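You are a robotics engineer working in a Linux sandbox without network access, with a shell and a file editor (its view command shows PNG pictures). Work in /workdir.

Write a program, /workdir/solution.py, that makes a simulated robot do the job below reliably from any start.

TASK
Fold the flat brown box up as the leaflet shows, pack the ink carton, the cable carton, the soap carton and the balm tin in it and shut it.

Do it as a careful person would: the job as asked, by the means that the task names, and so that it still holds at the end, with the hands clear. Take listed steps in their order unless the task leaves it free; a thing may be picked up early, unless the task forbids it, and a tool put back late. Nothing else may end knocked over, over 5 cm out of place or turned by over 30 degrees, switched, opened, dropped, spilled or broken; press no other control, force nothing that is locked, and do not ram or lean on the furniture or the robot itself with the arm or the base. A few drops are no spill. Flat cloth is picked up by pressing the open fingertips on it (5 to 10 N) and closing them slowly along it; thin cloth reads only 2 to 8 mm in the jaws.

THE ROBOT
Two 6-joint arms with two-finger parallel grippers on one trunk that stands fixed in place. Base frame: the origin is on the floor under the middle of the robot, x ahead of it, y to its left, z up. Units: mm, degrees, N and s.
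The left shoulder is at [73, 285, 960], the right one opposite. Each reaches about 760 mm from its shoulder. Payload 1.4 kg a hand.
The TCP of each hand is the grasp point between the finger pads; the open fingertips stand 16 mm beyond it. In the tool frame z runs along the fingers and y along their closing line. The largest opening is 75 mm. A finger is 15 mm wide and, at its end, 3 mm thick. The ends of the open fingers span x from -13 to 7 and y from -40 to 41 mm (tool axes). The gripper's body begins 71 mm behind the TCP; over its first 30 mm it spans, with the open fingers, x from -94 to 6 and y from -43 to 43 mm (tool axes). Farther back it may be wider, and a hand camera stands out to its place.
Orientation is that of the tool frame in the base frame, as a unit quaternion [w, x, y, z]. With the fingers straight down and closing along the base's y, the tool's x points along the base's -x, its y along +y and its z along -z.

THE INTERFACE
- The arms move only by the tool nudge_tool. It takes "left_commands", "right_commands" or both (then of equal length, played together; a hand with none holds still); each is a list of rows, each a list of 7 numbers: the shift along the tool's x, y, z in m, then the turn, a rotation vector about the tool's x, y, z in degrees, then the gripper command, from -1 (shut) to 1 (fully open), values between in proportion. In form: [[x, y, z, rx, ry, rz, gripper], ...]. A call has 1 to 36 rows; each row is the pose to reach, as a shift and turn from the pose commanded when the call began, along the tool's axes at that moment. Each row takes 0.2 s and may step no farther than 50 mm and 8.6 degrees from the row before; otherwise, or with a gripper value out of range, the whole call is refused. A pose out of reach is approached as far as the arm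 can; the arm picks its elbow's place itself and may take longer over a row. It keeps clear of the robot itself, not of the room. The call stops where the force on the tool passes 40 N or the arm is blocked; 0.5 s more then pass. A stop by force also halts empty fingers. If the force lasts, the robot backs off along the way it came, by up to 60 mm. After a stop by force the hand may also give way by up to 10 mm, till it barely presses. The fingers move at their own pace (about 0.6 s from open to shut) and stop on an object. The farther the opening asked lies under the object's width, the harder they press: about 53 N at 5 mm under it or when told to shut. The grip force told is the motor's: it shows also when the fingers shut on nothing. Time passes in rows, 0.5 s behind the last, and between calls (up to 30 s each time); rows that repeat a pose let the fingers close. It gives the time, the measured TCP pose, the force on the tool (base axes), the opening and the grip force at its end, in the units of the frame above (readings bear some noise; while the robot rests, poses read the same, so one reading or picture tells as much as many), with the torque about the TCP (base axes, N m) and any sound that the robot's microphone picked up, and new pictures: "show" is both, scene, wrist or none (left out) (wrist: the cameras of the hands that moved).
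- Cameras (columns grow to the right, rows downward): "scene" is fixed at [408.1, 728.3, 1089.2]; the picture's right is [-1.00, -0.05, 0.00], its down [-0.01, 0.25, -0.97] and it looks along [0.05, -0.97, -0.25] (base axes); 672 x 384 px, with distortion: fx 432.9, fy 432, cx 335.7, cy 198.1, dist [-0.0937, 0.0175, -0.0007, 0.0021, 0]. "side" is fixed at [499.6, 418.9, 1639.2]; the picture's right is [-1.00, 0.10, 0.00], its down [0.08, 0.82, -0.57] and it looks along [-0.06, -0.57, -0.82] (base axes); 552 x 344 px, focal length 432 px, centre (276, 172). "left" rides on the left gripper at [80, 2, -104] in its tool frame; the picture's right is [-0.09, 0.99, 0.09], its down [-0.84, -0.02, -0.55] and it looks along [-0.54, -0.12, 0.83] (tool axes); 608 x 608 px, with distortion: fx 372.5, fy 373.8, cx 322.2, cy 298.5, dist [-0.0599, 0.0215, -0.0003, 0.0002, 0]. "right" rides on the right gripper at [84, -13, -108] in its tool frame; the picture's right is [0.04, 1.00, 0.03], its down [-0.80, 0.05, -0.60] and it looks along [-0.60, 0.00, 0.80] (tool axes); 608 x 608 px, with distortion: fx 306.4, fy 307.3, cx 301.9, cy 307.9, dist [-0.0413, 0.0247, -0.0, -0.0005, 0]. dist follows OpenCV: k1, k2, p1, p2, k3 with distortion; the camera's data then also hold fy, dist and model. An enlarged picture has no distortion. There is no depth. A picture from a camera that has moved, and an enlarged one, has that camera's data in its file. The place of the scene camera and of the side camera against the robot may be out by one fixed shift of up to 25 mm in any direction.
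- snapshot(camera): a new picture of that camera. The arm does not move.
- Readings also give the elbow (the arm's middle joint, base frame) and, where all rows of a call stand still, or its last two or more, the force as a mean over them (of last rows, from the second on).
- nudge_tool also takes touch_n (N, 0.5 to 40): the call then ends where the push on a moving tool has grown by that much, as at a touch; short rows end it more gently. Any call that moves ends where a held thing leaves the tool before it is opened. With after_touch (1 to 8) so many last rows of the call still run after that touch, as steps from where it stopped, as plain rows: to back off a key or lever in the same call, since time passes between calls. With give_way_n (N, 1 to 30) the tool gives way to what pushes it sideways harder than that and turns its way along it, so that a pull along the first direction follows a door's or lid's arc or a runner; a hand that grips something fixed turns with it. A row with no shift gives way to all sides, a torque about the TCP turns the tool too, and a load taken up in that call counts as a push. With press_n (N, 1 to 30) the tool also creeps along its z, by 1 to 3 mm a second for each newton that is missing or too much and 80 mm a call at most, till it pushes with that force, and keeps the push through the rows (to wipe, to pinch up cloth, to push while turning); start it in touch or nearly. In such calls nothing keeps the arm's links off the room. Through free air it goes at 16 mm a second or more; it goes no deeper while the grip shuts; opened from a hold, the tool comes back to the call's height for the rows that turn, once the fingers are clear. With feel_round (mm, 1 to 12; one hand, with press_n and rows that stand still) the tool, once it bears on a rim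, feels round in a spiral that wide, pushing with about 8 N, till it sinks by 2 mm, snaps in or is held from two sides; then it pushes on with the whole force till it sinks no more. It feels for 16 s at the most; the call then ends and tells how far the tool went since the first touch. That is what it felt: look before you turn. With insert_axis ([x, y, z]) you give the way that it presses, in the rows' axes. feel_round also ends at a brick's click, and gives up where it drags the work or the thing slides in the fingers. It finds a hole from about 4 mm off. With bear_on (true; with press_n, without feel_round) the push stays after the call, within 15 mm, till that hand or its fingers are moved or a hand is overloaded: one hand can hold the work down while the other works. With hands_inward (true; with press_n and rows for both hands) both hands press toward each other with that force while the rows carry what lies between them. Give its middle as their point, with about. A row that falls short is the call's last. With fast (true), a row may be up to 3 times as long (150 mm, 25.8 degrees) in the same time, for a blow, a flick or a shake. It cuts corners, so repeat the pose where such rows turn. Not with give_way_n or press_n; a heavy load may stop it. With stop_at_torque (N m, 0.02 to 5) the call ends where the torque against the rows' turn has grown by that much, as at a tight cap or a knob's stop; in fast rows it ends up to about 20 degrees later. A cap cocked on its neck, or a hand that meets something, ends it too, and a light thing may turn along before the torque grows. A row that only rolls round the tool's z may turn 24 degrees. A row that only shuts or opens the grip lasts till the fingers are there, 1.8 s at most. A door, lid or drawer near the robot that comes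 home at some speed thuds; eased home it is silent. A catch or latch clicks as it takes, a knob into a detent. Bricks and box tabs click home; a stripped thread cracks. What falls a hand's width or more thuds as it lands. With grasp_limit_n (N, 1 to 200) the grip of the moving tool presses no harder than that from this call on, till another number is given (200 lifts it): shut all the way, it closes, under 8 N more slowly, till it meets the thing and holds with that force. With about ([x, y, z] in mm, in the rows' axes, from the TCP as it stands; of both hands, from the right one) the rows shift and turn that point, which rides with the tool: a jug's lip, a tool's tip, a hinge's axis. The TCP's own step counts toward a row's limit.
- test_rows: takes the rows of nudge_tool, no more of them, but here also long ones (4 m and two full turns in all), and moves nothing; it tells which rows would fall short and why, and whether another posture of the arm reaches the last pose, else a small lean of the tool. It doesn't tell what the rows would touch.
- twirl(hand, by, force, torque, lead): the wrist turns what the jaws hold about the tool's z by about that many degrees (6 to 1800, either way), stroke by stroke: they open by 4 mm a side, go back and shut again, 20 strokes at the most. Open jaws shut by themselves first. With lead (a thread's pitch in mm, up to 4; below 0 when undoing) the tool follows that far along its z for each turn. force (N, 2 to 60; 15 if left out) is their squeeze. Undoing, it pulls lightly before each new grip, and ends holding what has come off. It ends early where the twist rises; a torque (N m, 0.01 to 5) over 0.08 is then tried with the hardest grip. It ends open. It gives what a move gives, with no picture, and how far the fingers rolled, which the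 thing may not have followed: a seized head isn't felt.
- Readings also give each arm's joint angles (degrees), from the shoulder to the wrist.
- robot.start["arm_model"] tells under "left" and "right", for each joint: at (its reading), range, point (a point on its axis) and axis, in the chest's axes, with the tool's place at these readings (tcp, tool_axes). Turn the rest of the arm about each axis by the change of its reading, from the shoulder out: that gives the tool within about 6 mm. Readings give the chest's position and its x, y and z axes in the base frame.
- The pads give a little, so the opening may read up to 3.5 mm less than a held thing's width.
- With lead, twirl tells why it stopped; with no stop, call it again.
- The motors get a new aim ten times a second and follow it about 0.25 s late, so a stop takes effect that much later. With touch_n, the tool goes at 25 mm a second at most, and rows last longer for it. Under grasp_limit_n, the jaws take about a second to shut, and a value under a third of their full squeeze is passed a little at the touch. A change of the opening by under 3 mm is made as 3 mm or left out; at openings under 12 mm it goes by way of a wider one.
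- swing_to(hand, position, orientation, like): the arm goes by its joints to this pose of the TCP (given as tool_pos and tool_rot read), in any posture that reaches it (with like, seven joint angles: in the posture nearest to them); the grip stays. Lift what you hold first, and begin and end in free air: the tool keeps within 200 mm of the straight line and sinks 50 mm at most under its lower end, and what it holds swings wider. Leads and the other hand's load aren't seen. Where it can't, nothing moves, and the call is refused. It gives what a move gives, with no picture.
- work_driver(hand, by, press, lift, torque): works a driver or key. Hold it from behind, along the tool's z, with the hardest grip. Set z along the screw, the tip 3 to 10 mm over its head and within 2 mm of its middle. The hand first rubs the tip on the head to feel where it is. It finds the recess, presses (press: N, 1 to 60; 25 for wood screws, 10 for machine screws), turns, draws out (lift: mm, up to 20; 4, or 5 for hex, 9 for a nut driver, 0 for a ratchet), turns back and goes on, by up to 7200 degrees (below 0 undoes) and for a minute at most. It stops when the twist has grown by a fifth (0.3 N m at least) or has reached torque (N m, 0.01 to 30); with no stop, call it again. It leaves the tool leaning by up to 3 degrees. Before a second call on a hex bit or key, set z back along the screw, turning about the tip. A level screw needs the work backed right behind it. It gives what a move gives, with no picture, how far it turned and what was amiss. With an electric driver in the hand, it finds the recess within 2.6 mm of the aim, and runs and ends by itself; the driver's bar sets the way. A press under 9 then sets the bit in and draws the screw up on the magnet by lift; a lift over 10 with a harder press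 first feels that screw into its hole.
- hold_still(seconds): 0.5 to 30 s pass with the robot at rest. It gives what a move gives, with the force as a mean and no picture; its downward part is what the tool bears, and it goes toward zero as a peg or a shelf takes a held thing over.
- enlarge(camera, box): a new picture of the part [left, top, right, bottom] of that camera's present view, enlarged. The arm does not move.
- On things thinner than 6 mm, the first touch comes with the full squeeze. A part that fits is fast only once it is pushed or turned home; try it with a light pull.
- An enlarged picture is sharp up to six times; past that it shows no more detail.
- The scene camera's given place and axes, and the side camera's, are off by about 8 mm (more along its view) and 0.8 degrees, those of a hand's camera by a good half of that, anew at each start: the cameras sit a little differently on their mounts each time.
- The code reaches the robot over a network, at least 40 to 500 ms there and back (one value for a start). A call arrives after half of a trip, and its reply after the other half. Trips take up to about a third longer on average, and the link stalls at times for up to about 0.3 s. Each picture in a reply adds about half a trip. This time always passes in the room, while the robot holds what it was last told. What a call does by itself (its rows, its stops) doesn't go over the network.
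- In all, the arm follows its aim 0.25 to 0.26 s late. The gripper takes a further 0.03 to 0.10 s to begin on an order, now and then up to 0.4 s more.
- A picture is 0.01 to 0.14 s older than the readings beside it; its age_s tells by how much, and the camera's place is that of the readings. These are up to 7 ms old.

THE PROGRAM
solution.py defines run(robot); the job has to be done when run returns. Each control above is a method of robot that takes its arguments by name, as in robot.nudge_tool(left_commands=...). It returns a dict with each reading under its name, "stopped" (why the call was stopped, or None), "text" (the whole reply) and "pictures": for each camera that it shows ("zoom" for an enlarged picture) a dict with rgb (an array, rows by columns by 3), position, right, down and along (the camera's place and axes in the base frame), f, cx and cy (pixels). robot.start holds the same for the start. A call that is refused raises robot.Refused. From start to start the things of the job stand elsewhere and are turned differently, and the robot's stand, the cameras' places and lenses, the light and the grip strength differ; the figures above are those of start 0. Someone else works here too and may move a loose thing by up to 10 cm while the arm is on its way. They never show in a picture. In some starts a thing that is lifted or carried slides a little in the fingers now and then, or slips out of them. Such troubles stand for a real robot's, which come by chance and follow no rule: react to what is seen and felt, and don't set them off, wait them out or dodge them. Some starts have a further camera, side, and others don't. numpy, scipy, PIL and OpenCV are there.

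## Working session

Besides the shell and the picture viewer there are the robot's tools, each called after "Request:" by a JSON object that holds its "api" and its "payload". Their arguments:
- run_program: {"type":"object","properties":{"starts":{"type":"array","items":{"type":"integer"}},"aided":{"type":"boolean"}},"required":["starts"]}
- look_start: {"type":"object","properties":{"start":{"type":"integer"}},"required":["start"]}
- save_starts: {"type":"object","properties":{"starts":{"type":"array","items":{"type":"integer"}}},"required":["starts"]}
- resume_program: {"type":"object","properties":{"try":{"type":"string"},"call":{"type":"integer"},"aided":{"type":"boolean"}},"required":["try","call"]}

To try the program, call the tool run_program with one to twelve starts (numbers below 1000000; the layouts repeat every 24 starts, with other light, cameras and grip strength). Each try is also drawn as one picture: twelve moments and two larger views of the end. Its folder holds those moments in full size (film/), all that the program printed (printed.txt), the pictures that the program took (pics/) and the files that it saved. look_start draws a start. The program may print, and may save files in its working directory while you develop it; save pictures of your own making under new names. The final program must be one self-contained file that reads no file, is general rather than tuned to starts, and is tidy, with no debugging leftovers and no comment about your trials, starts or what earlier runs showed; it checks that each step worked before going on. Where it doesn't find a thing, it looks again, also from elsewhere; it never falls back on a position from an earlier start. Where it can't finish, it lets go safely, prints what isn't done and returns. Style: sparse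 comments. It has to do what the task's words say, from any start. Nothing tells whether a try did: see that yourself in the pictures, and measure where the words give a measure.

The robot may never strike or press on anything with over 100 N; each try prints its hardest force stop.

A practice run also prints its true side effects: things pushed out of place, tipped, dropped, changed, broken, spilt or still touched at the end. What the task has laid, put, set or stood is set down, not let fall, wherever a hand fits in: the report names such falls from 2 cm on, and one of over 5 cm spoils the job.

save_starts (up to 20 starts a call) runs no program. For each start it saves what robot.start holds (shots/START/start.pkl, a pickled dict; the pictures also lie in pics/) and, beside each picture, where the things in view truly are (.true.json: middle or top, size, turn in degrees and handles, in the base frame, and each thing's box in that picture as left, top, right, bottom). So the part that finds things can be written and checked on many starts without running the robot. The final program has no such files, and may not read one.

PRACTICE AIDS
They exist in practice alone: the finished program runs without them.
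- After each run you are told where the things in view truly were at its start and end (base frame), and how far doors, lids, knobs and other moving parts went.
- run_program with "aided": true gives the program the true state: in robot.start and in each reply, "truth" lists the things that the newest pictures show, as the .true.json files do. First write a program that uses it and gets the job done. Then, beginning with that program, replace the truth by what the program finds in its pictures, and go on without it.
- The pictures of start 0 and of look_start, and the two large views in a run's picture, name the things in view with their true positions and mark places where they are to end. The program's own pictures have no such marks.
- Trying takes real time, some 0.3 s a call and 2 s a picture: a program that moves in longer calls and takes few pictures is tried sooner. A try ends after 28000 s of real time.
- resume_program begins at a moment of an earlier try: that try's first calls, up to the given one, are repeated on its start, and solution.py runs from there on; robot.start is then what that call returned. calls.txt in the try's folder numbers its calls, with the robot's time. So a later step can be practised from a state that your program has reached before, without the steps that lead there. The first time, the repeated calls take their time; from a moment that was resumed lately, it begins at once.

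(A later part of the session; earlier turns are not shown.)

```bash
cd /workdir && cat src/c_see.py
```

```text
# ---------------------------------------------------------------- the box
# Its frame: origin under the middle of the base, x along the front wall to the right, y towards the lid.

def mirrored(*half):
    return [*half, *[(-x, y) for x, y in half[::-1]]]


def make_panels():
    """Name: parent, a point on the crease, the way in which the panel leaves it, outline."""
    panels = {
        "base": (None, (0, 0), Y, mirrored((96.5, -66.5), (96.5, 66.7))),
        "front": ("base", (0, -66.5), -Y, mirrored((97.3, -116.5), (97.3, -72), (96, -66.5))),
        "top": ("front", (0, -116.5), -Y, mirrored((93.2, -123.3), (93.5, -116.5))),
        "inner": ("top", (0, -123.3), -Y, mirrored((36.5, -170.9), (39, -174), (68.5, -174), (71, -170.9),
                                                   (90.7, -170.9), (93.2, -123.3))),
        "back": ("base", (0, 66.7), Y, mirrored((96.4, 66.7), (96.4, 116.8))),
        "lid": ("back", (0, 116.8), Y, mirrored((93, 116.8), (93, 240))),
        "flap": ("lid", (0, 240), Y, mirrored((88, 240), (76.2, 281.5))),
    }
    for s in (-1, 1):
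        def outline(points, end=1):
            return [(s * x, end * y) for x, y in points][::s * end]

        panels["side", s] = ("base", (96.5 * s, 0), s * X,
                             outline([(96.5, -63.3), (146.5, -63.3), (146.5, 63.3), (96.5, 63.3)]))
        panels["wing", s] = ("lid", (92 * s, 0), s * X, outline(
            [(92, 123.3), (104, 128), (117, 140), (128, 157), (134.5, 170), (134.5, 218), (92, 234.6)]))
        for end in (-1, 1):
            panels["ear", s, end] = (("side", s), (0, 63.3 * end), end * Y, outline(
                [(99.6, 63.3), (144.5, 63.3), (144.5, 102.4), (134.5, 122.4), (99.6, 122.4)], end))
    return panels


def dotted(outline, step=3):
    """Points along an outline, and the outward direction at each."""
    points, outward = [], []
    for p, q in zip(outline, outline[1:] + outline[:1]):
        p, q = vec(*p, 0), vec(*q, 0)
        count = int(norm(q - p) / step) + 1
        points += [p + (q - p) * (k + 0.5) / count for k in range(count)]
        outward += [np.cross(unit(q - p), Z)] * count
    return np.array(points), np.array(outward)


CARD = 3.0
CENTRE = vec(0, 45, 0)
PANELS = make_panels()
NAMES = list(PANELS)
SLOTS = [[(x, -57), (x + 36.5, -57), (x + 36.5, -61.7), (x, -61.7)] for x in (35, -71.5)]
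LOOPS = [dotted(outline) for outline in [PANELS["base"][3], *SLOTS, *[PANELS[name][3] for name in NAMES[1:]]]]
EDGE, OUTWARD = (np.vstack(part) for part in zip(*LOOPS))
LOOP = np.repeat(range(len(LOOPS)), [len(points) for points, _ in LOOPS])
OWNER = np.maximum(LOOP - len(SLOTS), 0)


class Box:
    """State: x, y, z, two tilts, yaw, and the angle of each crease."""

    def __init__(self, state):
        self.state = np.r_[state, np.zeros(5 + len(NAMES) - len(state))]

    def __getitem__(self, name):
        return self.state[5 + NAMES.index(name)]

    def __setitem__(self, name, angle):
        self.state[5 + NAMES.index(name)] = angle

    @property
    def p(self):
        return self.state[:3]

    @property
    def R(self):
        return turn((*self.state[3:5], 0)) @ turn(Z * self.state[5])

    def at(self, p, R, gap=0.0, push=(0, 0, 0), point=(0, 0, 0)):
        """The pose that brings `point` (tool axes, from between the fingertips) to p in the box's frame."""
        return Pose(self.p + self.R @ (vec(*p) - R @ point), self.R @ R, gap, self.R @ push)

    def towards(self, other, t):
        """Part of the way to another place, turning about the blank's centre of weight."""
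        box = Box(self.state)
        box.state[5] += t * wrap(other.state[5] - self.state[5])
        box.state[:3] = (1 - t) * (self.p + self.R @ CENTRE) + t * (other.p + other.R @ CENTRE) - box.R @ CENTRE
        return box

    def folded(self, **angles):
        box = Box(self.state)
        for name, angle in angles.items():
            box[name] = angle
        return box

    def tipped(self, angle):
        """Tipped forward over the foot of the front wall."""
        box = Box(self.state)
        box.state[3:5] = angle * self.R[:2, 0]
        box.state[:3] += (self.R - box.R) @ (0, -68, 0)
        return box

    def frames(self):
        frames = {"base": (self.R, self.p)}
        for name, angle in zip(NAMES[1:], self.state[6:]):
            parent, crease, way, _ = PANELS[name]
            (R, p), crease = frames[parent], vec(*crease, CARD / 2)
            folded = R @ turn((way[1] * angle, -way[0] * angle, 0))
            frames[name] = folded, p + (R - folded) @ crease
        return frames

    def outlines(self):
        return [np.pad(PANELS[name][3], ((0, 0), (0, 1))) @ R.T + p for name, (R, p) in self.frames().items()]

    def place(self, points, owners):
        R, p = map(np.array, zip(*self.frames().values()))
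        return np.einsum("nij,nj->ni", R[owners], points) + p[owners]


# ---------------------------------------------------------------- cameras

def arm_parts(arm):
    frames = links(arm.side, arm.q + arm.offsets)
    joints = [p + arm.base for p, _ in frames[1:5]] + [frames[4][0] + arm.base - 55 * frames[3][1][:, 0]]
    cube = block(*[(-36, 36)] * 3)
    return hand_parts(arm.now) + [np.vstack([a + cube, b + cube]) for a, b in zip(joints, joints[1:])]


class View:
    """A picture from a hand's camera."""

    def __init__(self, picture, arm, other):
        self.arm, self.q, self.raw = arm, arm.q + arm.slack, picture["rgb"]
        self.focal = vec(picture["f"], picture.get("fy", picture["f"]))
        self.centre, self.dist = vec(picture["cx"], picture["cy"]), picture.get("dist", np.zeros(5))
        p, R = arm.reading
        self.seat = R.T @ (picture["position"] - p) - TIP, R.T @ np.c_[picture["right"], picture["down"], picture["along"]]
        self.locate()
        self.hidden = np.zeros(self.raw.shape[:2], np.uint8)
        for part in hand_parts(arm.now)[:4] + arm_parts(other):
            if self.faces(part).any():
                hull = cv2.convexHull(self.project(part).astype(np.int32))
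                margin = 5 * self.focal[0] / norm(part - self.p, axis=1).mean() + 3
                cv2.fillConvexPoly(self.hidden, hull, 1)
                cv2.polylines(self.hidden, [hull], True, 1, int(2 * margin))

    def locate(self):
        hand = self.arm.pose_at(self.q)
        self.p = hand.p + hand.R @ (self.seat[0] + self.arm.mount[:3])
        self.R = hand.R @ turn(self.arm.mount[3:]) @ self.seat[1]

    def faces(self, points):
        rays = points - self.p
        return rays @ self.R[:, 2] > 0.5 * norm(rays, axis=-1)

    def project(self, points):
        local = (points - self.p) @ self.R
        xy = local[..., :2] / np.maximum(local[..., 2:], 0.3 * norm(local, axis=-1, keepdims=True))
        r2 = np.minimum((xy ** 2).sum(-1, keepdims=True), 3)
        k1, k2, p1, p2, _ = self.dist
        skew = vec(p2, p1)
        return self.centre + self.focal * (xy * (1 + k1 * r2 + k2 * r2 ** 2 + 2 * (xy @ skew)[..., None]) + r2 * skew)

    def sees(self, points):
        return self.faces(points) & (sample(1 - self.hidden, self.project(points)) > 0)

    def colours(self):
        """The picture, balanced so that the table is grey."""
        return cv2.GaussianBlur(self.raw.astype(np.float32), (0, 0), 0.8) * self.arm.gains.astype(np.float32)


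def sample(image, pixels):
    found = cv2.remap(image, pixels.astype(np.float32).reshape(len(pixels), -1, 2), None, cv2.INTER_LINEAR)
    return found.reshape(pixels.shape[:-1] + image.shape[2:])


def grid(xs, ys, z, step):
    x, y = np.meshgrid(np.arange(*xs, step), np.arange(*ys, step))
    return np.stack([x, y, np.full(x.shape, z)], -1).astype(float)


def is_card(colours):
    r, g, b = np.moveaxis(np.log(colours + 3), -1, 0)
    return (r - b > 0.33) & (r - b < 1.2) & (g - b > 0.33 * (r - b)) & (g - b < 0.8 * (r - b))


def balance(arm, views, z):
    table = grid((300, 680), (-240, 420), z, 4)
    pixels = np.vstack([sample(cv2.blur(view.raw, (3, 3)), view.project(table))[view.sees(table)] for view in views]) + 1.0
    warmth = np.log(pixels[:, 0] / pixels[:, 2])
    pixels = pixels[warmth < np.percentile(warmth, 15) + 0.25]
    arm.gains = 128 / np.median(pixels[pixels.sum(1) > np.median(pixels.sum(1))], axis=0)


def find_edges(view, feature, points, outward, along, radius, least=2.0):
    """Looks across projected edges for the place where `feature` ends; gives pixels, normals and which were found."""
    pixels = view.project(points)
    normals = (view.project(points + along) - pixels) @ [[0, -1], [1, 0]]
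    normals /= norm(normals, axis=1, keepdims=True) + 1e-9
    normals *= np.sign(((view.project(points + outward) - pixels) * normals).sum(1, keepdims=True))
    steps = np.arange(-radius - 4, radius + 4.5)
    lines = pixels[:, None] + steps[:, None] * normals[:, None]
    values = sample(feature, lines)
    fall = -gaussian_filter1d(values, 1.0, axis=1, order=1)
    usable = gaussian_filter1d(sample(1.0 - view.hidden, lines), 1.5, axis=1, mode="constant") > 0.98
    usable &= np.roll(values, -2, 1) < 0.6 * np.roll(values, 3, 1)
    best = (fall * usable * np.exp(-0.35 * (steps / radius) ** 2)).argmax(1).clip(1, len(steps) - 2)
    before, peak, after = (fall[range(len(best)), best + k] for k in (-1, 0, 1))
    shift = steps[best] + np.clip((before - after) / (2 * (before - 2 * peak + after) - 1e-6), -1, 1)
    return pixels + shift[:, None] * normals, normals, (peak > least) & usable[range(len(best)), best]


def silhouette(view, box):
    """Edge points on the faces turned to the camera, and the numbers of those that stand against the background."""
    points, outward, up = (box.place(EDGE + shift, OWNER) for shift in (0, OUTWARD, Z))
    local = EDGE + np.outer(((view.p - points) * (up - points)).sum(1) > 0, CARD * Z)
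    outward, points = outward - points, box.place(local, OWNER)
    pixels, covered = view.project(points), np.zeros_like(view.hidden)
    for k in range(len(LOOPS)):
        cv2.fillPoly(covered, [(pixels[LOOP == k] * 8).astype(np.int32)], int(not 0 < k <= len(SLOTS)), shift=3)
    away = view.project(points + outward) - pixels
    beyond = pixels + 2.5 * away / (norm(away, axis=1, keepdims=True) + 1e-9)
    return local, np.flatnonzero(view.sees(points) & (sample(covered, beyond) == 0)), covered


def descend(errors, state, prior, spread, scale):
    """Robust Gauss-Newton steps on the entries that have a spread; gives the state and its information."""
    free = np.flatnonzero(spread)
    state = state.copy()
    for _ in range(2):
        now = errors(state)
        slopes = np.array([errors(state + 0.05 * step) - now for step in np.eye(len(state))[free]]).T / 0.05
        change = np.zeros(len(free))
        for _ in range(6):
            weights = 1 / (scale ** 2 + (now + slopes @ change) ** 2) / 4
            information = slopes.T * weights @ slopes + np.diag(spread[free] ** -2.0)
            change = -np.linalg.solve(information, slopes.T @ (weights * now) + (state - prior)[free] / spread[free] ** 2)
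        state[free] += change
    return state, information


def fit_box(views, box, spread, radii=(20, 10, 5, 3)):
    """The box near `box` whose outline matches the pictures, with how much of each panel's outline was found."""
    features = [view.colours() @ np.float32([1, 0, -1]) for view in views]
    fitted = Box(box.state)
    for radius in radii:
        matches, shown = [], np.zeros(len(NAMES))
        for view, feature in zip(views, features):
            local, chosen, _ = silhouette(view, fitted)
            if len(chosen):
                local, owners, out = local[chosen], OWNER[chosen], OUTWARD[chosen]
                points, outward, along = (fitted.place(local + shift, owners) for shift in (0, out, np.cross(Z, out)))
                pixels, normals, found = find_edges(view, feature, points, outward - points, along - points, radius)
                matches.append((view, local[found], owners[found], pixels[found], normals[found]))
                shown += np.bincount(owners, minlength=len(NAMES))

        def errors(state):
            return np.concatenate([[]] + [((view.project(Box(state).place(local, owners)) - pixels) * normals).sum(1)
                                          for view, local, owners, pixels, normals in matches])

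        fitted.state, fitted.information = descend(errors, fitted.state, box.state, spread.state, max(radius / 5, 0.7))
    owners = np.concatenate([[]] + [match[2] for match in matches]).astype(int)
    fitted.shown = shown
    fitted.found = np.bincount(owners[abs(errors(fitted.state)) < 1 + len(views) / 2], minlength=len(NAMES))
    fitted.support = fitted.found.sum() / (shown.sum() + 10)
    return fitted


def guess_blank(views, z):
    """The two likeliest poses of the flat blank, facing opposite ways."""
    step, half = 4, 80
    table = grid((-200, 1000), (-720, 720), z, step)
    votes = sum((2.0 * is_card(sample(view.colours(), view.project(table))) - 1) * view.sees(table) for view in views)
    votes = (votes / (sum(view.sees(table) for view in views) + 0.5)).astype(np.float32)
    guesses = []
    for yaw in range(-180, 180, 3):
        shape = np.zeros((2 * half + 1, 2 * half + 1), np.float32)
        for *_, outline in PANELS.values():
            cv2.fillPoly(shape, [np.round(outline @ turn(Z * yaw)[:2, :2].T / step + half).astype(np.int32)], 1)
        _, score, _, (column, row) = cv2.minMaxLoc(cv2.matchTemplate(votes, shape, cv2.TM_CCORR))
        guesses.append((score, *table[row + half, column + half], 0, 0, yaw))
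    best = max(guesses)
    return [Box(guess[1:]) for guess in (best, max(g for g in guesses if abs(wrap(g[-1] - best[-1])) > 90))]


def sight_blank(views, box, radii):
    """Where each picture by itself puts the flat blank, for those that show it well."""
    fits = [(view, fit_box([view], box, Box((25, 25, 15, 3, 3, 5)), radii)) for view in views]
    return [(view, fit) for view, fit in fits if fit.support > 0.55 and fit.found.sum() > 60]


def calibrate(arms, rounds):
    """Finds the joint, base and camera offsets with which all sightings of each round agree; gives the last box."""
    spread = np.tile(vec(0.7, 0.7, 0.7, 3, 3, 3, 10, 10, 5, 4, 4, 4, 0.4, 0.4, 0.4), 2)
    wobble = np.diag(vec(0.6, 0.6, 0.6, 0.15, 0.15, 0.15) ** 2)
    start = np.concatenate([np.r_[arm.offsets, arm.base, arm.mount] for arm in arms] + [[rounds[0][0].z]] +
                           [sightings[0].flat for sightings in rounds])

    def errors(x):
        for arm, values in zip(arms, x[:30].reshape(2, 15)):
            arm.offsets, arm.base, arm.mount = values[:6], values[6:9], values[9:]
        out = [x[:30] / spread]
        for sightings, (px, py, yaw) in zip(rounds, x[31:].reshape(-1, 3)):
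            for seen in sightings:
                view = seen.view
                view.locate()
                twist = np.degrees(cv2.Rodrigues(view.R @ seen.R @ turn(-Z * yaw))[0].ravel())
                out.append(seen.weight @ np.r_[view.p + view.R @ seen.p - (px, py, x[30]), twist])
        return np.concatenate(out)

    for seen in itertools.chain(*rounds):
        seen.weight = np.linalg.inv(np.linalg.cholesky(seen.covariance + wobble))
    x = least_squares(errors, start, loss="soft_l1", max_nfev=15).x
    x = least_squares(errors, x, loss="cauchy", f_scale=2.5, max_nfev=15).x
    errors(x)
    return Box((x[-3], x[-2], x[30], 0, 0, x[-1]))


class Sighting:
    """The blank's pose in the axes of the camera that saw it."""

    def __init__(self, view, fit):
        self.view, self.p, self.R = view, view.R.T @ (fit.p - view.p), view.R.T @ fit.R
        self.z, self.flat, self.covariance = fit.p[2], fit.state[[0, 1, 5]], np.linalg.inv(fit.information)
```

```bash
cd /workdir && cat src/c_table.py src/dbg.py tools/b.sh tools/o.sh; cat /tmp/tail.py; cat tools/dry.py
```

```text
# ---------------------------------------------------------------- the table and the goods

GOODS = {"ink carton": (48, 70), "cable carton": (42, 88.5), "soap carton": (46, 66), "balm tin": (51, 51)}
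GOOD_HEIGHT = 18
CELL = 2


def disc(diameter):
    return cv2.getStructuringElement(cv2.MORPH_ELLIPSE, (int(diameter / CELL) | 1,) * 2)


def opened(image, size):
    return cv2.morphologyEx(image, cv2.MORPH_OPEN, disc(size))


def closed(image, size):
    return cv2.morphologyEx(image, cv2.MORPH_CLOSE, disc(size))


def looks_like(name, colours):
    r, g, b = np.moveaxis(np.log(colours + 6), -1, 0)
    if name == "ink carton":
        mask = (b - r > 0.3) & (b > g)
    elif name == "soap carton":
        mask = (r - g > 0.17) & (r - g < 0.85) & (b - g > -0.15 * (r - g)) & (b < r)
    elif name == "balm tin":
        mask = (g - r > 0.07) & (g - b > 0.1)
    else:
        mask = (g - opened(closed(g, 10), 58) > 0.22) & (abs(r - b) < 0.2) & (abs(r - g) < 0.15)
    mask = opened(closed(np.uint8(mask), 12), 18) if name == "cable carton" else closed(np.uint8(mask), 12)
    for loop in cv2.findContours(mask, cv2.RETR_EXTERNAL, cv2.CHAIN_APPROX_SIMPLE)[0]:
        if max(cv2.boundingRect(loop)[2:]) * CELL < 140:
            cv2.fillConvexPoly(mask, cv2.convexHull(loop), 1)
    return opened(mask, 10)


class Good:
    """p is the middle of its underside; yaw is the direction of its width."""

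    def __init__(self, name, p, yaw, scale=1.0):
        self.name, self.p, self.yaw, self.scale = name, vec(*p), yaw, scale
        self.width, self.length = scale * vec(*GOODS[name])
        self.round = self.width == self.length

    def outline(self):
        ring = np.arange(0, 360, 15)
        shape = np.c_[cos(ring), sin(ring), 0 * ring] if self.round else block((-1, 1), (-1, 1), [0])[[0, 1, 3, 2]]
        return self.p + shape * (self.width / 2, self.length / 2, 0) @ turn(Z * self.yaw).T


class Plan:
    """The pictures laid out on a level plane, in cells."""

    def __init__(self, views, z, xs=(100, 800), ys=(-560, 620)):
        self.points = grid(xs, ys, z, CELL)
        self.views = views
        self.seen = [view.sees(self.points) for view in views]
        self.colours = [sample(view.colours(), view.project(self.points)) for view in views]

    def cells(self, points):
        return np.round((points - self.points[0, 0])[..., :2] / CELL).astype(np.int32)

    def fill(self, *outlines):
        mask = np.zeros(self.points.shape[:2], np.uint8)
        for outline in outlines:
            cv2.fillPoly(mask, [self.cells(outline)], 1)
        return mask

    def vote(self, layers):
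        """The mean over the pictures, in which steep views count more."""
        weights = [seen * ((view.p - self.points)[..., 2] / norm(view.p - self.points, axis=-1)) ** 4
                   for view, seen in zip(self.views, self.seen)]
        return (sum(w * layer for w, layer in zip(weights, layers)) / (sum(weights) + 0.01)).astype(np.float32)

    def find(self, name, table):
        """The good whose top lies in this plane, or None."""
        masks = [looks_like(name, colours) for colours in self.colours]
        votes, half, guesses = self.vote(masks) * (table.inset(self.points) > -25), 32, []
        for yaw in range(0, 180, 10):
            inside = self.fill(Good(name, self.points[half, half], yaw).outline())[:2 * half + 1, :2 * half + 1]
            band = cv2.dilate(inside, disc(30)) - cv2.dilate(inside, disc(10))
            shape = np.float32(inside / inside.sum() - 1.5 * band / band.sum())
            _, score, _, (column, row) = cv2.minMaxLoc(cv2.filter2D(votes, -1, shape, borderType=cv2.BORDER_CONSTANT))
            guesses.append((score, *self.points[row, column], yaw))
        score, x, y, z, yaw = max(guesses)
        self.score = score
        if score < 0.4:
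            return None
        ring = np.arange(0, 360, 15)
        ways, reaches = np.c_[cos(ring), sin(ring), 0 * ring].T, []
        inside = self.fill(Good(name, (x, y, z), yaw).outline())
        for view, mask, seen in zip(self.views, masks, self.seen):
            if seen[inside > 0].all() and mask[inside > 0].mean() > 0.6:
                reaches.append((view.p, (self.points[mask * cv2.dilate(inside, disc(50)) > 0] @ ways).max(0) + CELL / 2))

        def errors(state):
            top, out = Good(name, (*state[:2], z), state[2], state[3]).outline(), [[(state[3] - 1) * 30]]
            for eye, reach in reaches:
                foot = eye + (top - eye) * (eye[2] - z) / (eye[2] - z + GOOD_HEIGHT * (name != "cable carton"))
                out.append(((np.vstack([top, foot]) @ ways).max(0) - reach) * unit(eye - top[0])[2] ** 2)
            return np.concatenate(out)

        fits = [least_squares(errors, (x, y, yaw + a, 1), loss="cauchy", x_scale=(1, 1, 2, 0.03)) for a in (0, 60, 120)]
        x, y, yaw, scale = min(fits, key=lambda fit: fit.cost).x
        return Good(name, (x, y, z - GOOD_HEIGHT), yaw, scale)


class Table(Plan):
    """Its near and right edge, and where things stand on it."""

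    def __init__(self, views, box):
        super().__init__(views, box.p[2])
        things, slopes = [], []
        for colours, seen in zip(self.colours, self.seen):
            logs = np.log(colours + 6)
            level = cv2.GaussianBlur(logs[..., 1], (0, 0), 1)
            dark = cv2.morphologyEx(opened(level, 58), cv2.MORPH_CLOSE, np.ones((71, 71))) - level > 0.45
            things.append((np.ptp(logs, axis=-1) > 0.25) | dark | (level - opened(level, 30) > 0.25))
            slopes.append(np.clip(np.gradient(level), -0.05, 0.05) * cv2.erode(np.uint8(seen & ~is_card(colours)), disc(14)))
        self.taken = np.uint8(self.vote(things) > 0.5)
        self.edges = [self.edge(self.vote([slope[k] for slope in slopes]), heading, box.p) for k, heading in ((1, 0), (0, 90))]

    def edge(self, rise, heading, inside):
        """Inward normal and offset of the first sharp line beyond which the pictures are darker."""
        lines = []
        for angle in np.arange(heading - 15, heading + 15, 0.5):
            normal = vec(cos(angle), sin(angle), 0)
            beyond = np.int32((inside - self.points) @ normal / CELL)
            near = (beyond > 0) & (beyond < 250) & (abs((self.points - inside) @ np.cross(Z, normal)) < 330)
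            sums = np.bincount(beyond[near], rise[near], 250)
            lines += [(sums[k] - max(sums[k - 6], 0), k, angle) for k in range(50, 250)]
        strong = [line for least in [0.55 * max(lines)[0]] for line in lines if line[0] >= least]
        first = min(k for _, k, _ in strong)
        _, k, angle = max(line for line in strong if line[1] < first + 8)
        normal = vec(cos(angle), sin(angle), 0)
        return normal, inside @ normal - CELL * k

    def inset(self, points):
        return np.minimum(*[points @ normal - offset for normal, offset in self.edges])

    def forget(self, outlines):
        """Leaves only the things that are no part of the job."""
        self.taken = opened(self.taken * (1 - cv2.dilate(self.fill(*outlines), disc(50))) * (self.inset(self.points) > 25), 12)


# ---------------------------------------------------------------- DEBUG
import builtins, pickle, sys, traceback, time, base64, zlib
np.set_printoptions(precision=1,suppress=True,linewidth=220)
def log(*a): builtins.print(*a,file=open('out.txt','a'))
def print(*a): log('## PRINT',*a); builtins.print(*a)
SHORT={'left side':'SL','right side':'SR','left front ear':'eFL','right front ear':'eFR','left back ear':'eBL','right back ear':'eBR','front wall':'F','wall top':'T','inner wall':'I','back wall':'B','lid':'L','lid flap':'fl','left lid wing':'wL','right lid wing':'wR'}
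MINE={('side',-1):'SL',('side',1):'SR',('ear',-1,-1):'eFL',('ear',1,-1):'eFR',('ear',-1,1):'eBL',('ear',1,1):'eBR','front':'F','top':'T','inner':'I','back':'B','lid':'L','flap':'fl',('wing',-1):'wL',('wing',1):'wR'}
def ii(v): return ','.join(str(int(round(x))) for x in v)
def freeze(o,top=False):
    if isinstance(o,Arm) and not top: return ('@arm',o.side)
    if type(o).__name__=='View': return ('@obj','View',{k:freeze(v) for k,v in vars(o).items() if k not in('raw','hidden')})
    if hasattr(o,'__dict__') and type(o).__name__ in globals(): return ('@obj',type(o).__name__,{k:freeze(v) for k,v in vars(o).items()})
    if isinstance(o,list): return [freeze(x) for x in o]
    if isinstance(o,dict): return {k:freeze(v) for k,v in o.items()}
    return o
def thaw(o,b):
    if isinstance(o,tuple) and o and isinstance(o[0],str) and o[0]=='@arm': return b.arms[o[1]>0]
    if isinstance(o,tuple) and o and isinstance(o[0],str) and o[0]=='@obj':
        x=object.__new__(globals()[o[1]]); vars(x).update(thaw(o[2],b)); return x
    if isinstance(o,list): return [thaw(x,b) for x in o]
    if isinstance(o,dict): return {k:thaw(v,b) for k,v in o.items()}
    return o
class Spy:
    def __init__(s,r,n=0): s.r=r; s.start=r.start; s.Refused=r.Refused; s.n=n; s.T={}; s.job=None; s.upd(r.start); s.t=0; s.keep(r.start,'start')
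    def upd(s,r):
        s.fresh={t['name'].replace('flat brown box ',''):t for t in r.get('truth',[])}; s.T.update(s.fresh)
    def keep(s,r,tag):
        e={a:b for a,b in r.items() if a!='pictures'}; e['pictures']={a:{c:d for c,d in b.items() if c!='rgb'} for a,b in r.get('pictures',{}).items()}; e['n']=s.n; e['tag']=tag
        if s.job and e['pictures']: e['state']=s.state()
        pickle.dump(e,open('log.pkl','ab'))
    def state(s):
        j=s.job; return dict(n=s.n,arms=[freeze(a,True)[2] for a in j.body.arms],job={k:freeze(v) for k,v in vars(j).items() if k!='body' and not callable(v)})
    def truth(s,all=False):
        b=s.T.get('flat brown box')
        return (ii([*b['centre'],b['yaw'],b['tilt']]) if b else '')+' '+' '.join(f"{v}{s.T[n]['now']:.0f}"+'?'*(n not in s.fresh) for n,v in SHORT.items() if n in (s.T if all else s.fresh) and abs(s.T[n]['now'])>1.5)
    def mark(s,name):
        pickle.dump(s.state(),open(f'st_{s.n}.pkl','wb')); log('##',s.n,f'{s.t:.0f}s',name,'|',s.truth(True))
    def __getattr__(s,name):
        def f(**k):
            r=getattr(s.r,name)(**k); s.n+=1; s.upd(r); s.t=r.get('t',s.t)
            st=[f.name for f in traceback.extract_stack() if f.filename.endswith('solution.py')]; tag='/'.join([x for x in st if x not in('run','f','move','main','<genexpr>','<lambda>','w','go','debug','<listcomp>')][-2:])
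            o=[]
            if 'left_tool_pos' in r and s.job:
                for a in s.job.body.arms:
                    a.read(r)
                    if a.name+'_commands' in k or k.get('hand')==a.name:
                        B=s.job.box; R,p=(B.R,B.p) if B else (np.eye(3),0)
                        o+=[a.name[0].upper(),ii(R.T@(a.now.p-p)),'d',ii(R.T@(a.now.p-a.goal.p)),'f',ii(R.T@a.load),'g%.0f'%a.gap]
            if o: log(s.n,tag,*o,'|',s.truth())
            for l in r['text'].split('\n'):
                if 'left_tool_pos' in r and not l.startswith(('t:','left_','right_','chest','left joints','right joints','stops so','picture')) and 'mean' not in l[:40]: log('## >',s.n,tag,l.replace('out of reach, approached as far as the arm can','OOR')[:130])
            s.keep(r,tag)
            return r
        return f
STATE=None; SPY=None
def debug(robot,go,marked=()):
    global SPY
    st=STATE and pickle.loads(zlib.decompress(base64.b64decode(STATE)))
    SPY=Spy(robot,st['n'] if st else 0)
    if 'left_tool_pos' not in SPY.start: SPY.start=SPY.hold_still(seconds=0.5)
    b=Body(SPY); j=SPY.job=Folder(b)
    if st:
        for a,d in zip(b.arms,st['arms']): vars(a).update(thaw(d,b))
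        vars(j).update(thaw(st['job'],b))
    def wrapped(name):
        fn=getattr(j,name)
        def w(*a,**k):
            r=fn(*a,**k); SPY.mark(name+'('+','.join(str(getattr(x,'name',x))[:12] for x in a if isinstance(x,(int,float,str)) or hasattr(x,'name'))+')'+(f'={r}' if isinstance(r,(bool,np.bool_)) else '')); return r
        setattr(j,name,w)
    for name in marked: wrapped(name)
    try: go(j,b,*b.arms)
    except Exception: log('## EXC',traceback.format_exc().strip().split('\n')[-1],[(f.name,f.lineno) for f in traceback.extract_tb(sys.exc_info()[2])][1:]); builtins.print('exception')
    SPY.mark('end')
def boxerr(j):
    t=SPY.T.get('flat brown box')
    if t:
        e=np.r_[j.box.p-[*t['centre'][:2],t['foot_top_z'][0]],wrap(j.box.state[5]-t['yaw'])]
        if not hasattr(j,'e0'): j.e0=e
        log('## box',ii(j.box.state[[0,1,2,5]]),'err',e-j.e0,'sup %.2f'%getattr(j.box,'support',0),' '.join(f'{v}{j.box[n]:.0f}' for n,v in MINE.items() if abs(j.box[n])>1.5))
def cheat(j):
    t=SPY.T['flat brown box']; j.box.state[[0,1,5]]=np.r_[t['centre'][:2],t['yaw']]+j.e0[[0,1,3]]
#!/bin/bash
# tools/b.sh [run call] < tail   : builds solution.py (debug); with run+call embeds that saved state
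cd /workdir; cat > /tmp/tail.py; cat src/[a-e]_*.py src/dbg.py /tmp/tail.py > solution.py
[ -n "$1" ] && python -c "
import base64,zlib;print('STATE=',base64.b64encode(zlib.compress(open('runs/$1/st_$2.pkl','rb').read())))" >> solution.py
python -m py_compile solution.py
#!/bin/bash
# o.sh [pattern] [tail] [run prefix]: lines of out.txt of the latest call's runs
cd /workdir; date +%H:%M; p=${3:-$(ls runs|sort -V|tail -1|cut -d_ -f1)_*}
for d in $(ls -d runs/$p|sort -V); do echo "=== $d"; grep -E "${1:-.}" $d/out.txt | tail -n ${2:-100} | cut -c1-${W:-400}; done
def go(j,b,l,r):
    j.box=j.box.folded(front=90,top=82,inner=98)
    j.hold(l)
    T=Box(j.box.state); T.state[[0,1,5]]=340,20,-90
    j.move({l:j.handle(T,l)},60); j.box=T; boxerr(j)
    j.raise_lid(r); j.fold_wing(r); j.let_go(l); b.look(l,r); boxerr(j); cheat(j); j.hold(r); j.fold_wing(l); j.fold_flap(l); b.look(l)
def run(robot): debug(robot,go,['raise_lid','fold_wing','fold_flap'])
"""offline dry run: j,b,l,r=dry(cx,cy); call steps; prints per call min joint margin, arm-arm clearance, near panels"""
import sys; sys.path.insert(0,'/workdir/tools')
from k import *
from scipy.optimize import nnls
PN=['fA','fB','body','motor','cam','upper','fore','wrist','j5']
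def dist(A,B):
    c=A.mean(0); d=norm(c-B.mean(0))-norm(A-c,axis=1).max()-norm(B-B.mean(0),axis=1).max()
    if d>60: return d
    M=np.vstack([np.c_[(A-c).T,-(B-c).T],np.r_[np.ones(len(A)),np.zeros(len(B))]*1e4,np.r_[np.zeros(len(A)),np.ones(len(B))]*1e4])
    try: return nnls(M,vec(0,0,0,1e4,1e4),maxiter=500)[1]
    except Exception: return 0
def parts(arm,pose):
    q,g,sl=arm.q,arm.gap,arm.slack; arm.q,arm.gap,arm.slack=arm.joints(pose),pose.gap,0*sl; P=arm_parts(arm); arm.q,arm.gap,arm.slack=q,g,sl; return P
def clear(j,poses):
    P=[parts(a,p) for a,p in zip(j.body.arms,poses)]
    d=min((dist(A,B),PN[i]+'-'+PN[k]) for i,A in enumerate(P[0]) for k,B in enumerate(P[1])); near={}
    for a,Q in zip('LR',P):
        for n,O in zip(NAMES,j.box.outlines()):
            if n=='base': continue
            for i in (0,1,2,3,4,7,8):
                e=dist(Q[i],O)
                if e<8: near[a+PN[i][0]+':'+MINE[n]]=min(e,near.get(a+PN[i][0]+':'+MINE[n],99))
        h=min(q[:,2].min() for q in Q[2:])-j.box.p[2]
        if h<28: near[a+':table']=h
    return d,near
class Fake:
    Refused=Exception
    def __init__(s,j): s.j=j; s.seen={}; s.n=0; s.t=0; s.quiet=False; s.worst=[99,999]
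    def nudge_tool(s,**k):
        b=s.j.body; n=len(next(iter(s.seen.values()))); s.n+=1; s.t+=n*.2+.8; D=(999,''); N={}; M={}
        for i in range(n):
            ps=[s.seen[a][i] if a in s.seen else a.goal for a in b.arms]
            if i%2==0 or i==n-1:
                d,near=clear(s.j,ps); D=min(D,d)
                for key,v in near.items(): N[key]=min(v,N.get(key,99))
            for a in s.seen:
                m=a.margin(s.seen[a][i]); q=a.joints(s.seen[a][i]); w=np.minimum(q-LOW,HIGH-q); w[2]=(q[2]-22)/2
                M[a.name[0]]=min(M.get(a.name[0],(999,)),(round(m),'J%d'%(w.argmin()+1) if w.min()<m+.01 else 'plat'))
        tag='/'.join([f.name for f in traceback.extract_stack() if f.name not in('<module>','move','nudge_tool')][-2:])
        s.worst=[min(s.worst[0],*[m[0] for m in M.values()]),min(s.worst[1],round(D[0]))]
        if not s.quiet: print(s.n,tag,*[f'{a}:{m[0]}{m[1]}' for a,m in M.items()],f'gap {D[0]:.0f} {D[1]}'*(D[0]<45).__index__() if 0 else (f'gap {D[0]:.0f} {D[1]}' if D[0]<45 else ''),' '.join(f'{a}={v:.0f}' for a,v in N.items()))
        s.seen={}; out=dict(stopped=None,text='click',t=s.t)
        for a in b.arms:
            q=a.joints(a.goal); p,R=links(a.side,q)[5]; x,y,z,w=Rotation.from_matrix(R).as_quat()
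            out.update({a.name+'_tool_pos':p,a.name+'_tool_rot':[w,x,y,z],a.name+'_joint angles':np.insert(q,2,0),a.name+'_finger_gap':max(a.goal.gap,2.5),a.name+'_wrist_force':[0,0,0]})
        return out
_rows=Arm.rows
def dry(cx,cy=0,yaw=-90,z=741,**angles):
    j,b,l,r=mk(cx,cy,yaw,z); F=b.robot=Fake(j)
    def rows(a,poses): F.seen[a]=poses; return _rows(a,poses)
    Arm.rows=rows
    for n,v in MINE.items():
        for k,x in angles.items():
            if v==k or (k in('S','e','w') and v[0]==k): j.box[n]=x
    j.touch=lambda arm,pose:(b.move({arm:pose},30),0)[1]
    for a in b.arms: a.goal=j.aside(a); a.q=a.joints(a.goal); a.commanded=links(a.side,a.q)[5]
    return j,b,l,r
def record(j,arm,fn):
    """poses of arm during fn"""
    F=j.body.robot; out=[]; nt=F.nudge_tool; q=F.quiet; F.quiet=True
    def f(**k): out.extend(F.seen.get(arm,[])); return nt(**k)
    F.nudge_tool=f; fn(); del F.nudge_tool; F.quiet=q
    keep=[out[0]]
    for p in out:
        if norm(p.p-keep[-1].p)>15 or norm(turn_vector(p.R.T@keep[-1].R))>12: keep.append(p)
    return keep
```

```bash
cd /workdir && ls runs | tail -5; ls runs/037_start19 runs/037_start19/film; tools/o.sh . 200 037_start19; ls; ls *.png /tmp/*.png 2>/dev/null | head -50
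```

```text
033_start19
034_start19
035_start19
036_start19
037_start19
runs/037_start19:
calls.txt
film
film.png
log.pkl
out.txt
pics
printed.txt
solution.py
st_132.pkl
st_139.pkl
st_152.pkl
st_158.pkl
st_159.pkl

runs/037_start19/film:
00_286s.png
01_302s.png
02_302s.png
03_319s.png
04_341s.png
05_359s.png
06_359s.png
07_378s.png
08_400s.png
09_424s.png
10_424s.png
11_427s.png
10:28
=== runs/037_start19
123 hold/hop L -38,-46,41 d 17,17,11 f -5,-3,1 g45 | 398,27,743,-88,0 SL89 SR89 eBL83 eBR85 F90 T80 I99
124 hold/grip L -36,-46,42 d 19,17,12 f -6,-3,1 g9 | 415,28,745,-88,2 SL89 SR89 eBL83 eBR85 F90 T82 I99
125  L -31,-93,42 d 20,27,12 f -7,-4,1 g9 | 369,18,749,-89,5 SL89 SR89 eBL83 eBR85 F90 T82 I99
## box 340,20,741,-90 err [-29.3   1.2   0.   -0.5] sup 0.00 SL94 SR94 eFL90 eFR90 eBL83 eBR85 F90 T82 I98
126 raise_lid/hop R 170,179,56 d 0,0,-1 f -1,0,-1 g0 | 367,19,748,-89,4 SL89 SR89 eBL83 eBR85 F90 T82 I99
127 raise_lid L -36,-49,41 d 19,21,11 f -13,-7,9 g9 | 362,20,762,-89,16 SL89 SR89 eBL83 eBR85 F90 T82 I99
128 raise_lid R 101,189,23 d 1,2,2 f -1,0,-1 g0 | 362,20,762,-88,17 SL89 eBL83 eBR85 F90 T82 I99
129 raise_lid L -36,-39,40 d 19,25,10 f -8,-4,-3 g9 R 101,189,21 d 1,-1,2 f -1,0,1 g0 | 369,20,751,-88,8 SL89 SR89 eBL83 eBR85 F90 T83 I97 B12 L5 wR6
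130 raise_lid R 106,124,96 d 6,-2,-10 f -1,-1,3 g0 | 369,19,756,-88,12 SL89 SR89 eBL88 eBR88 F90 T86 I95 B63 L4 wR7
131 raise_lid R 86,47,117 d 1,6,1 f -2,-3,-3 g0 | 366,17,752,-90,8 SL89 SR89 eBR90 F90 T86 I95 L36
132 raise_lid R 169,154,87 d -1,-1,1 f -1,0,0 g0 | 366,17,750,-90,6 SL89 SR89 eBL86 eBR86 F90 T86 I95 B46 L16
## 132 344s raise_lid(right) | 366,17,750,-90,6 SL89 SR89 eBL86 eBR86 F90 T86 I95 B46 L16
133 fold_wing R 128,139,127 d 9,11,-1 f -3,-1,-2 g75 | 365,19,746,-89,3 SL89 eBL85 eBR85 F89 T84 I95 B41 L18
134 fold_wing R 124,93,140 d 6,8,2 f -4,0,-7 g10 | 363,20,742,-88,0 SL89 SR89 eBL87 eBR87 F89 T84 I95 L42 wR9
135 fold_wing/grip R 126,92,139 d 7,7,1 f -3,-1,-3 g0 | 363,20,742,-88,0 SL89 SR89 eBL87 eBR87 F89 T84 I95 L44 wR9
136 fold_wing R 83,64,137 d 0,0,-1 f 0,1,-1 g0 | 363,20,745,-88,2 SL89 SR89 eBL86 eBR85 F90 T87 I94 B42 L20
137 fold_wing R 106,67,138 d 0,0,0 f 0,1,-1 g0 | 363,20,745,-88,2 SL89 SR89 eBL86 eBR85 F90 T87 I94 B42 L20
138 fold_wing R 118,58,181 d -1,0,2 f -2,3,-7 g40 | 363,20,745,-88,2 SL89 SR89 eBL86 eBR85 F90 T87 I94 B42 L20
139 fold_wing R 190,-2,149 d 0,-2,-1 f 0,0,1 g0 | 363,20,745,-88,3 SL89 SR89 eBL86 eBR85 F90 T87 I94 B42 L20
## 139 369s fold_wing(right) | 363,20,745,-88,3 SL89 SR89 eBL86 eBR85 F90 T87 I94 B42 L20
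140 let_go L -41,-47,35 d 14,16,5 f -8,-3,5 g39 | 357,22,742,-88,0 SL89 SR89 eBL85 eBR85 F89 T86 I93 B39 L19
141 let_go/hop L -192,-51,69 d 13,12,-6 f -22,-5,27 g39 | 357,22,742,-88,0 SL89 SR89 eBL85 eBR85 F89 T86 I93 B39
## box 340,20,741,-90 err [-17.3  -2.8   0.   -1.5] sup 0.00 SL94 SR94 eFL90 eFR90 eBL83 eBR85 F90 T82 I98 B50 L20 wR63
144 hold/hop R 57,-63,30 d 2,0,0 f 0,0,1 g44 | 357,22,742,-88,0 SL89 SR89 eFR90 eBL85 eBR85 F89 T86 I93 B39
145 hold/grip R 56,-63,29 d 1,0,-1 f 0,0,0 g9 | 356,22,743,-88,0 SL89 SR89 eFR90 eBL85 eBR85 F90 T87 I94 B39
146 fold_wing L -112,140,144 d 7,12,16 f 2,-2,-14 g75 | 356,22,743,-88,0 SR89 eFR90 eBL85 eBR85 F90 T87 I94 L19
147 fold_wing L -112,95,151 d 7,10,13 f 1,-1,-12 g7 | 356,22,743,-88,0 SR89 eFR90 eBL85 eBR85 F90 T87 I94 L19
148 fold_wing/grip L -112,96,151 d 7,11,13 f 1,-1,-11 g0 | 356,22,743,-88,0 SR89 eFR90 eBL85 eBR85 F90 T87 I94 L19
149 fold_wing L -76,75,152 d 7,11,14 f -2,-4,6 g0 | 356,22,742,-88,0 SR89 eFR90 eBL85 eBR85 F90 T87 I94 L19
150 fold_wing L -98,78,151 d 7,11,13 f -2,-1,-4 g0 | 356,22,743,-88,0 SL89 SR89 eFR90 eBL85 eBR85 F90 T87 I94 L19
151 fold_wing L -115,66,191 d 4,8,11 f -3,-2,-2 g40 | 356,22,743,-88,0 SL89 SR89 eFR90 eBR85 F90 T87 I94 B39
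152 fold_wing L -182,8,149 d 8,8,-1 f -4,-3,-1 g0 | 356,22,742,-88,0 SL89 SR89 eFR90 eBL85 eBR85 F90 T87 I94 B39
## 152 405s fold_wing(left) | 356,22,742,-88,0 SL89 SR89 eFR90 eBL85 eBR85 F90 T87 I94 B39 L19?
153 fold_flap/hop L -56,147,192 d 3,8,24 f -3,-2,-1 g70 | 356,22,743,-88,0 SR89 eFR90 eBR85 F90 T87 I94 B39 L19
154 fold_flap L -55,143,188 d 4,8,21 f -3,-3,0 g9 | 356,22,743,-88,0 SR89 eFR90 eBR85 F90 T87 I94 B39 L19
155 fold_flap/grip L -55,144,188 d 4,9,21 f -3,-4,2 g0 | 356,22,743,-88,0 SR89 eFR90 eBR85 F90 T87 I94 B39 L19
156 fold_flap L -53,193,145 d 6,11,24 f -2,-16,3 g0 | 356,22,743,-88,0 SR89 eFR90 eBL84 eBR85 F90 T87 I94 L17
157 fold_flap L -55,34,189 d 3,9,14 f -4,-20,2 g0 | 356,22,743,-88,0 SL89 SR89 eFR90 eBL84 eBR85 F90 T87 I94 B35
158 fold_flap L -69,63,215 d 3,6,15 f -3,-16,5 g30 | 356,22,743,-88,0 SL89 SR89 eFR90 eBR85 F90 T87 I94 B35
## 158 427s fold_flap(left) | 356,22,743,-88,0 SL89 SR89 eFR90 eBL84? eBR85 F90 T87 I94 B35 L17?
## 159 427s end | 356,22,743,-88,0 SL89 SR89 eFR90 eBL84? eBR85 F90 T87 I94 B35 L17?
__pycache__
pics
runs
shots
solution.py
src
start0
tools
/tmp/m.png
/tmp/m2.png
```

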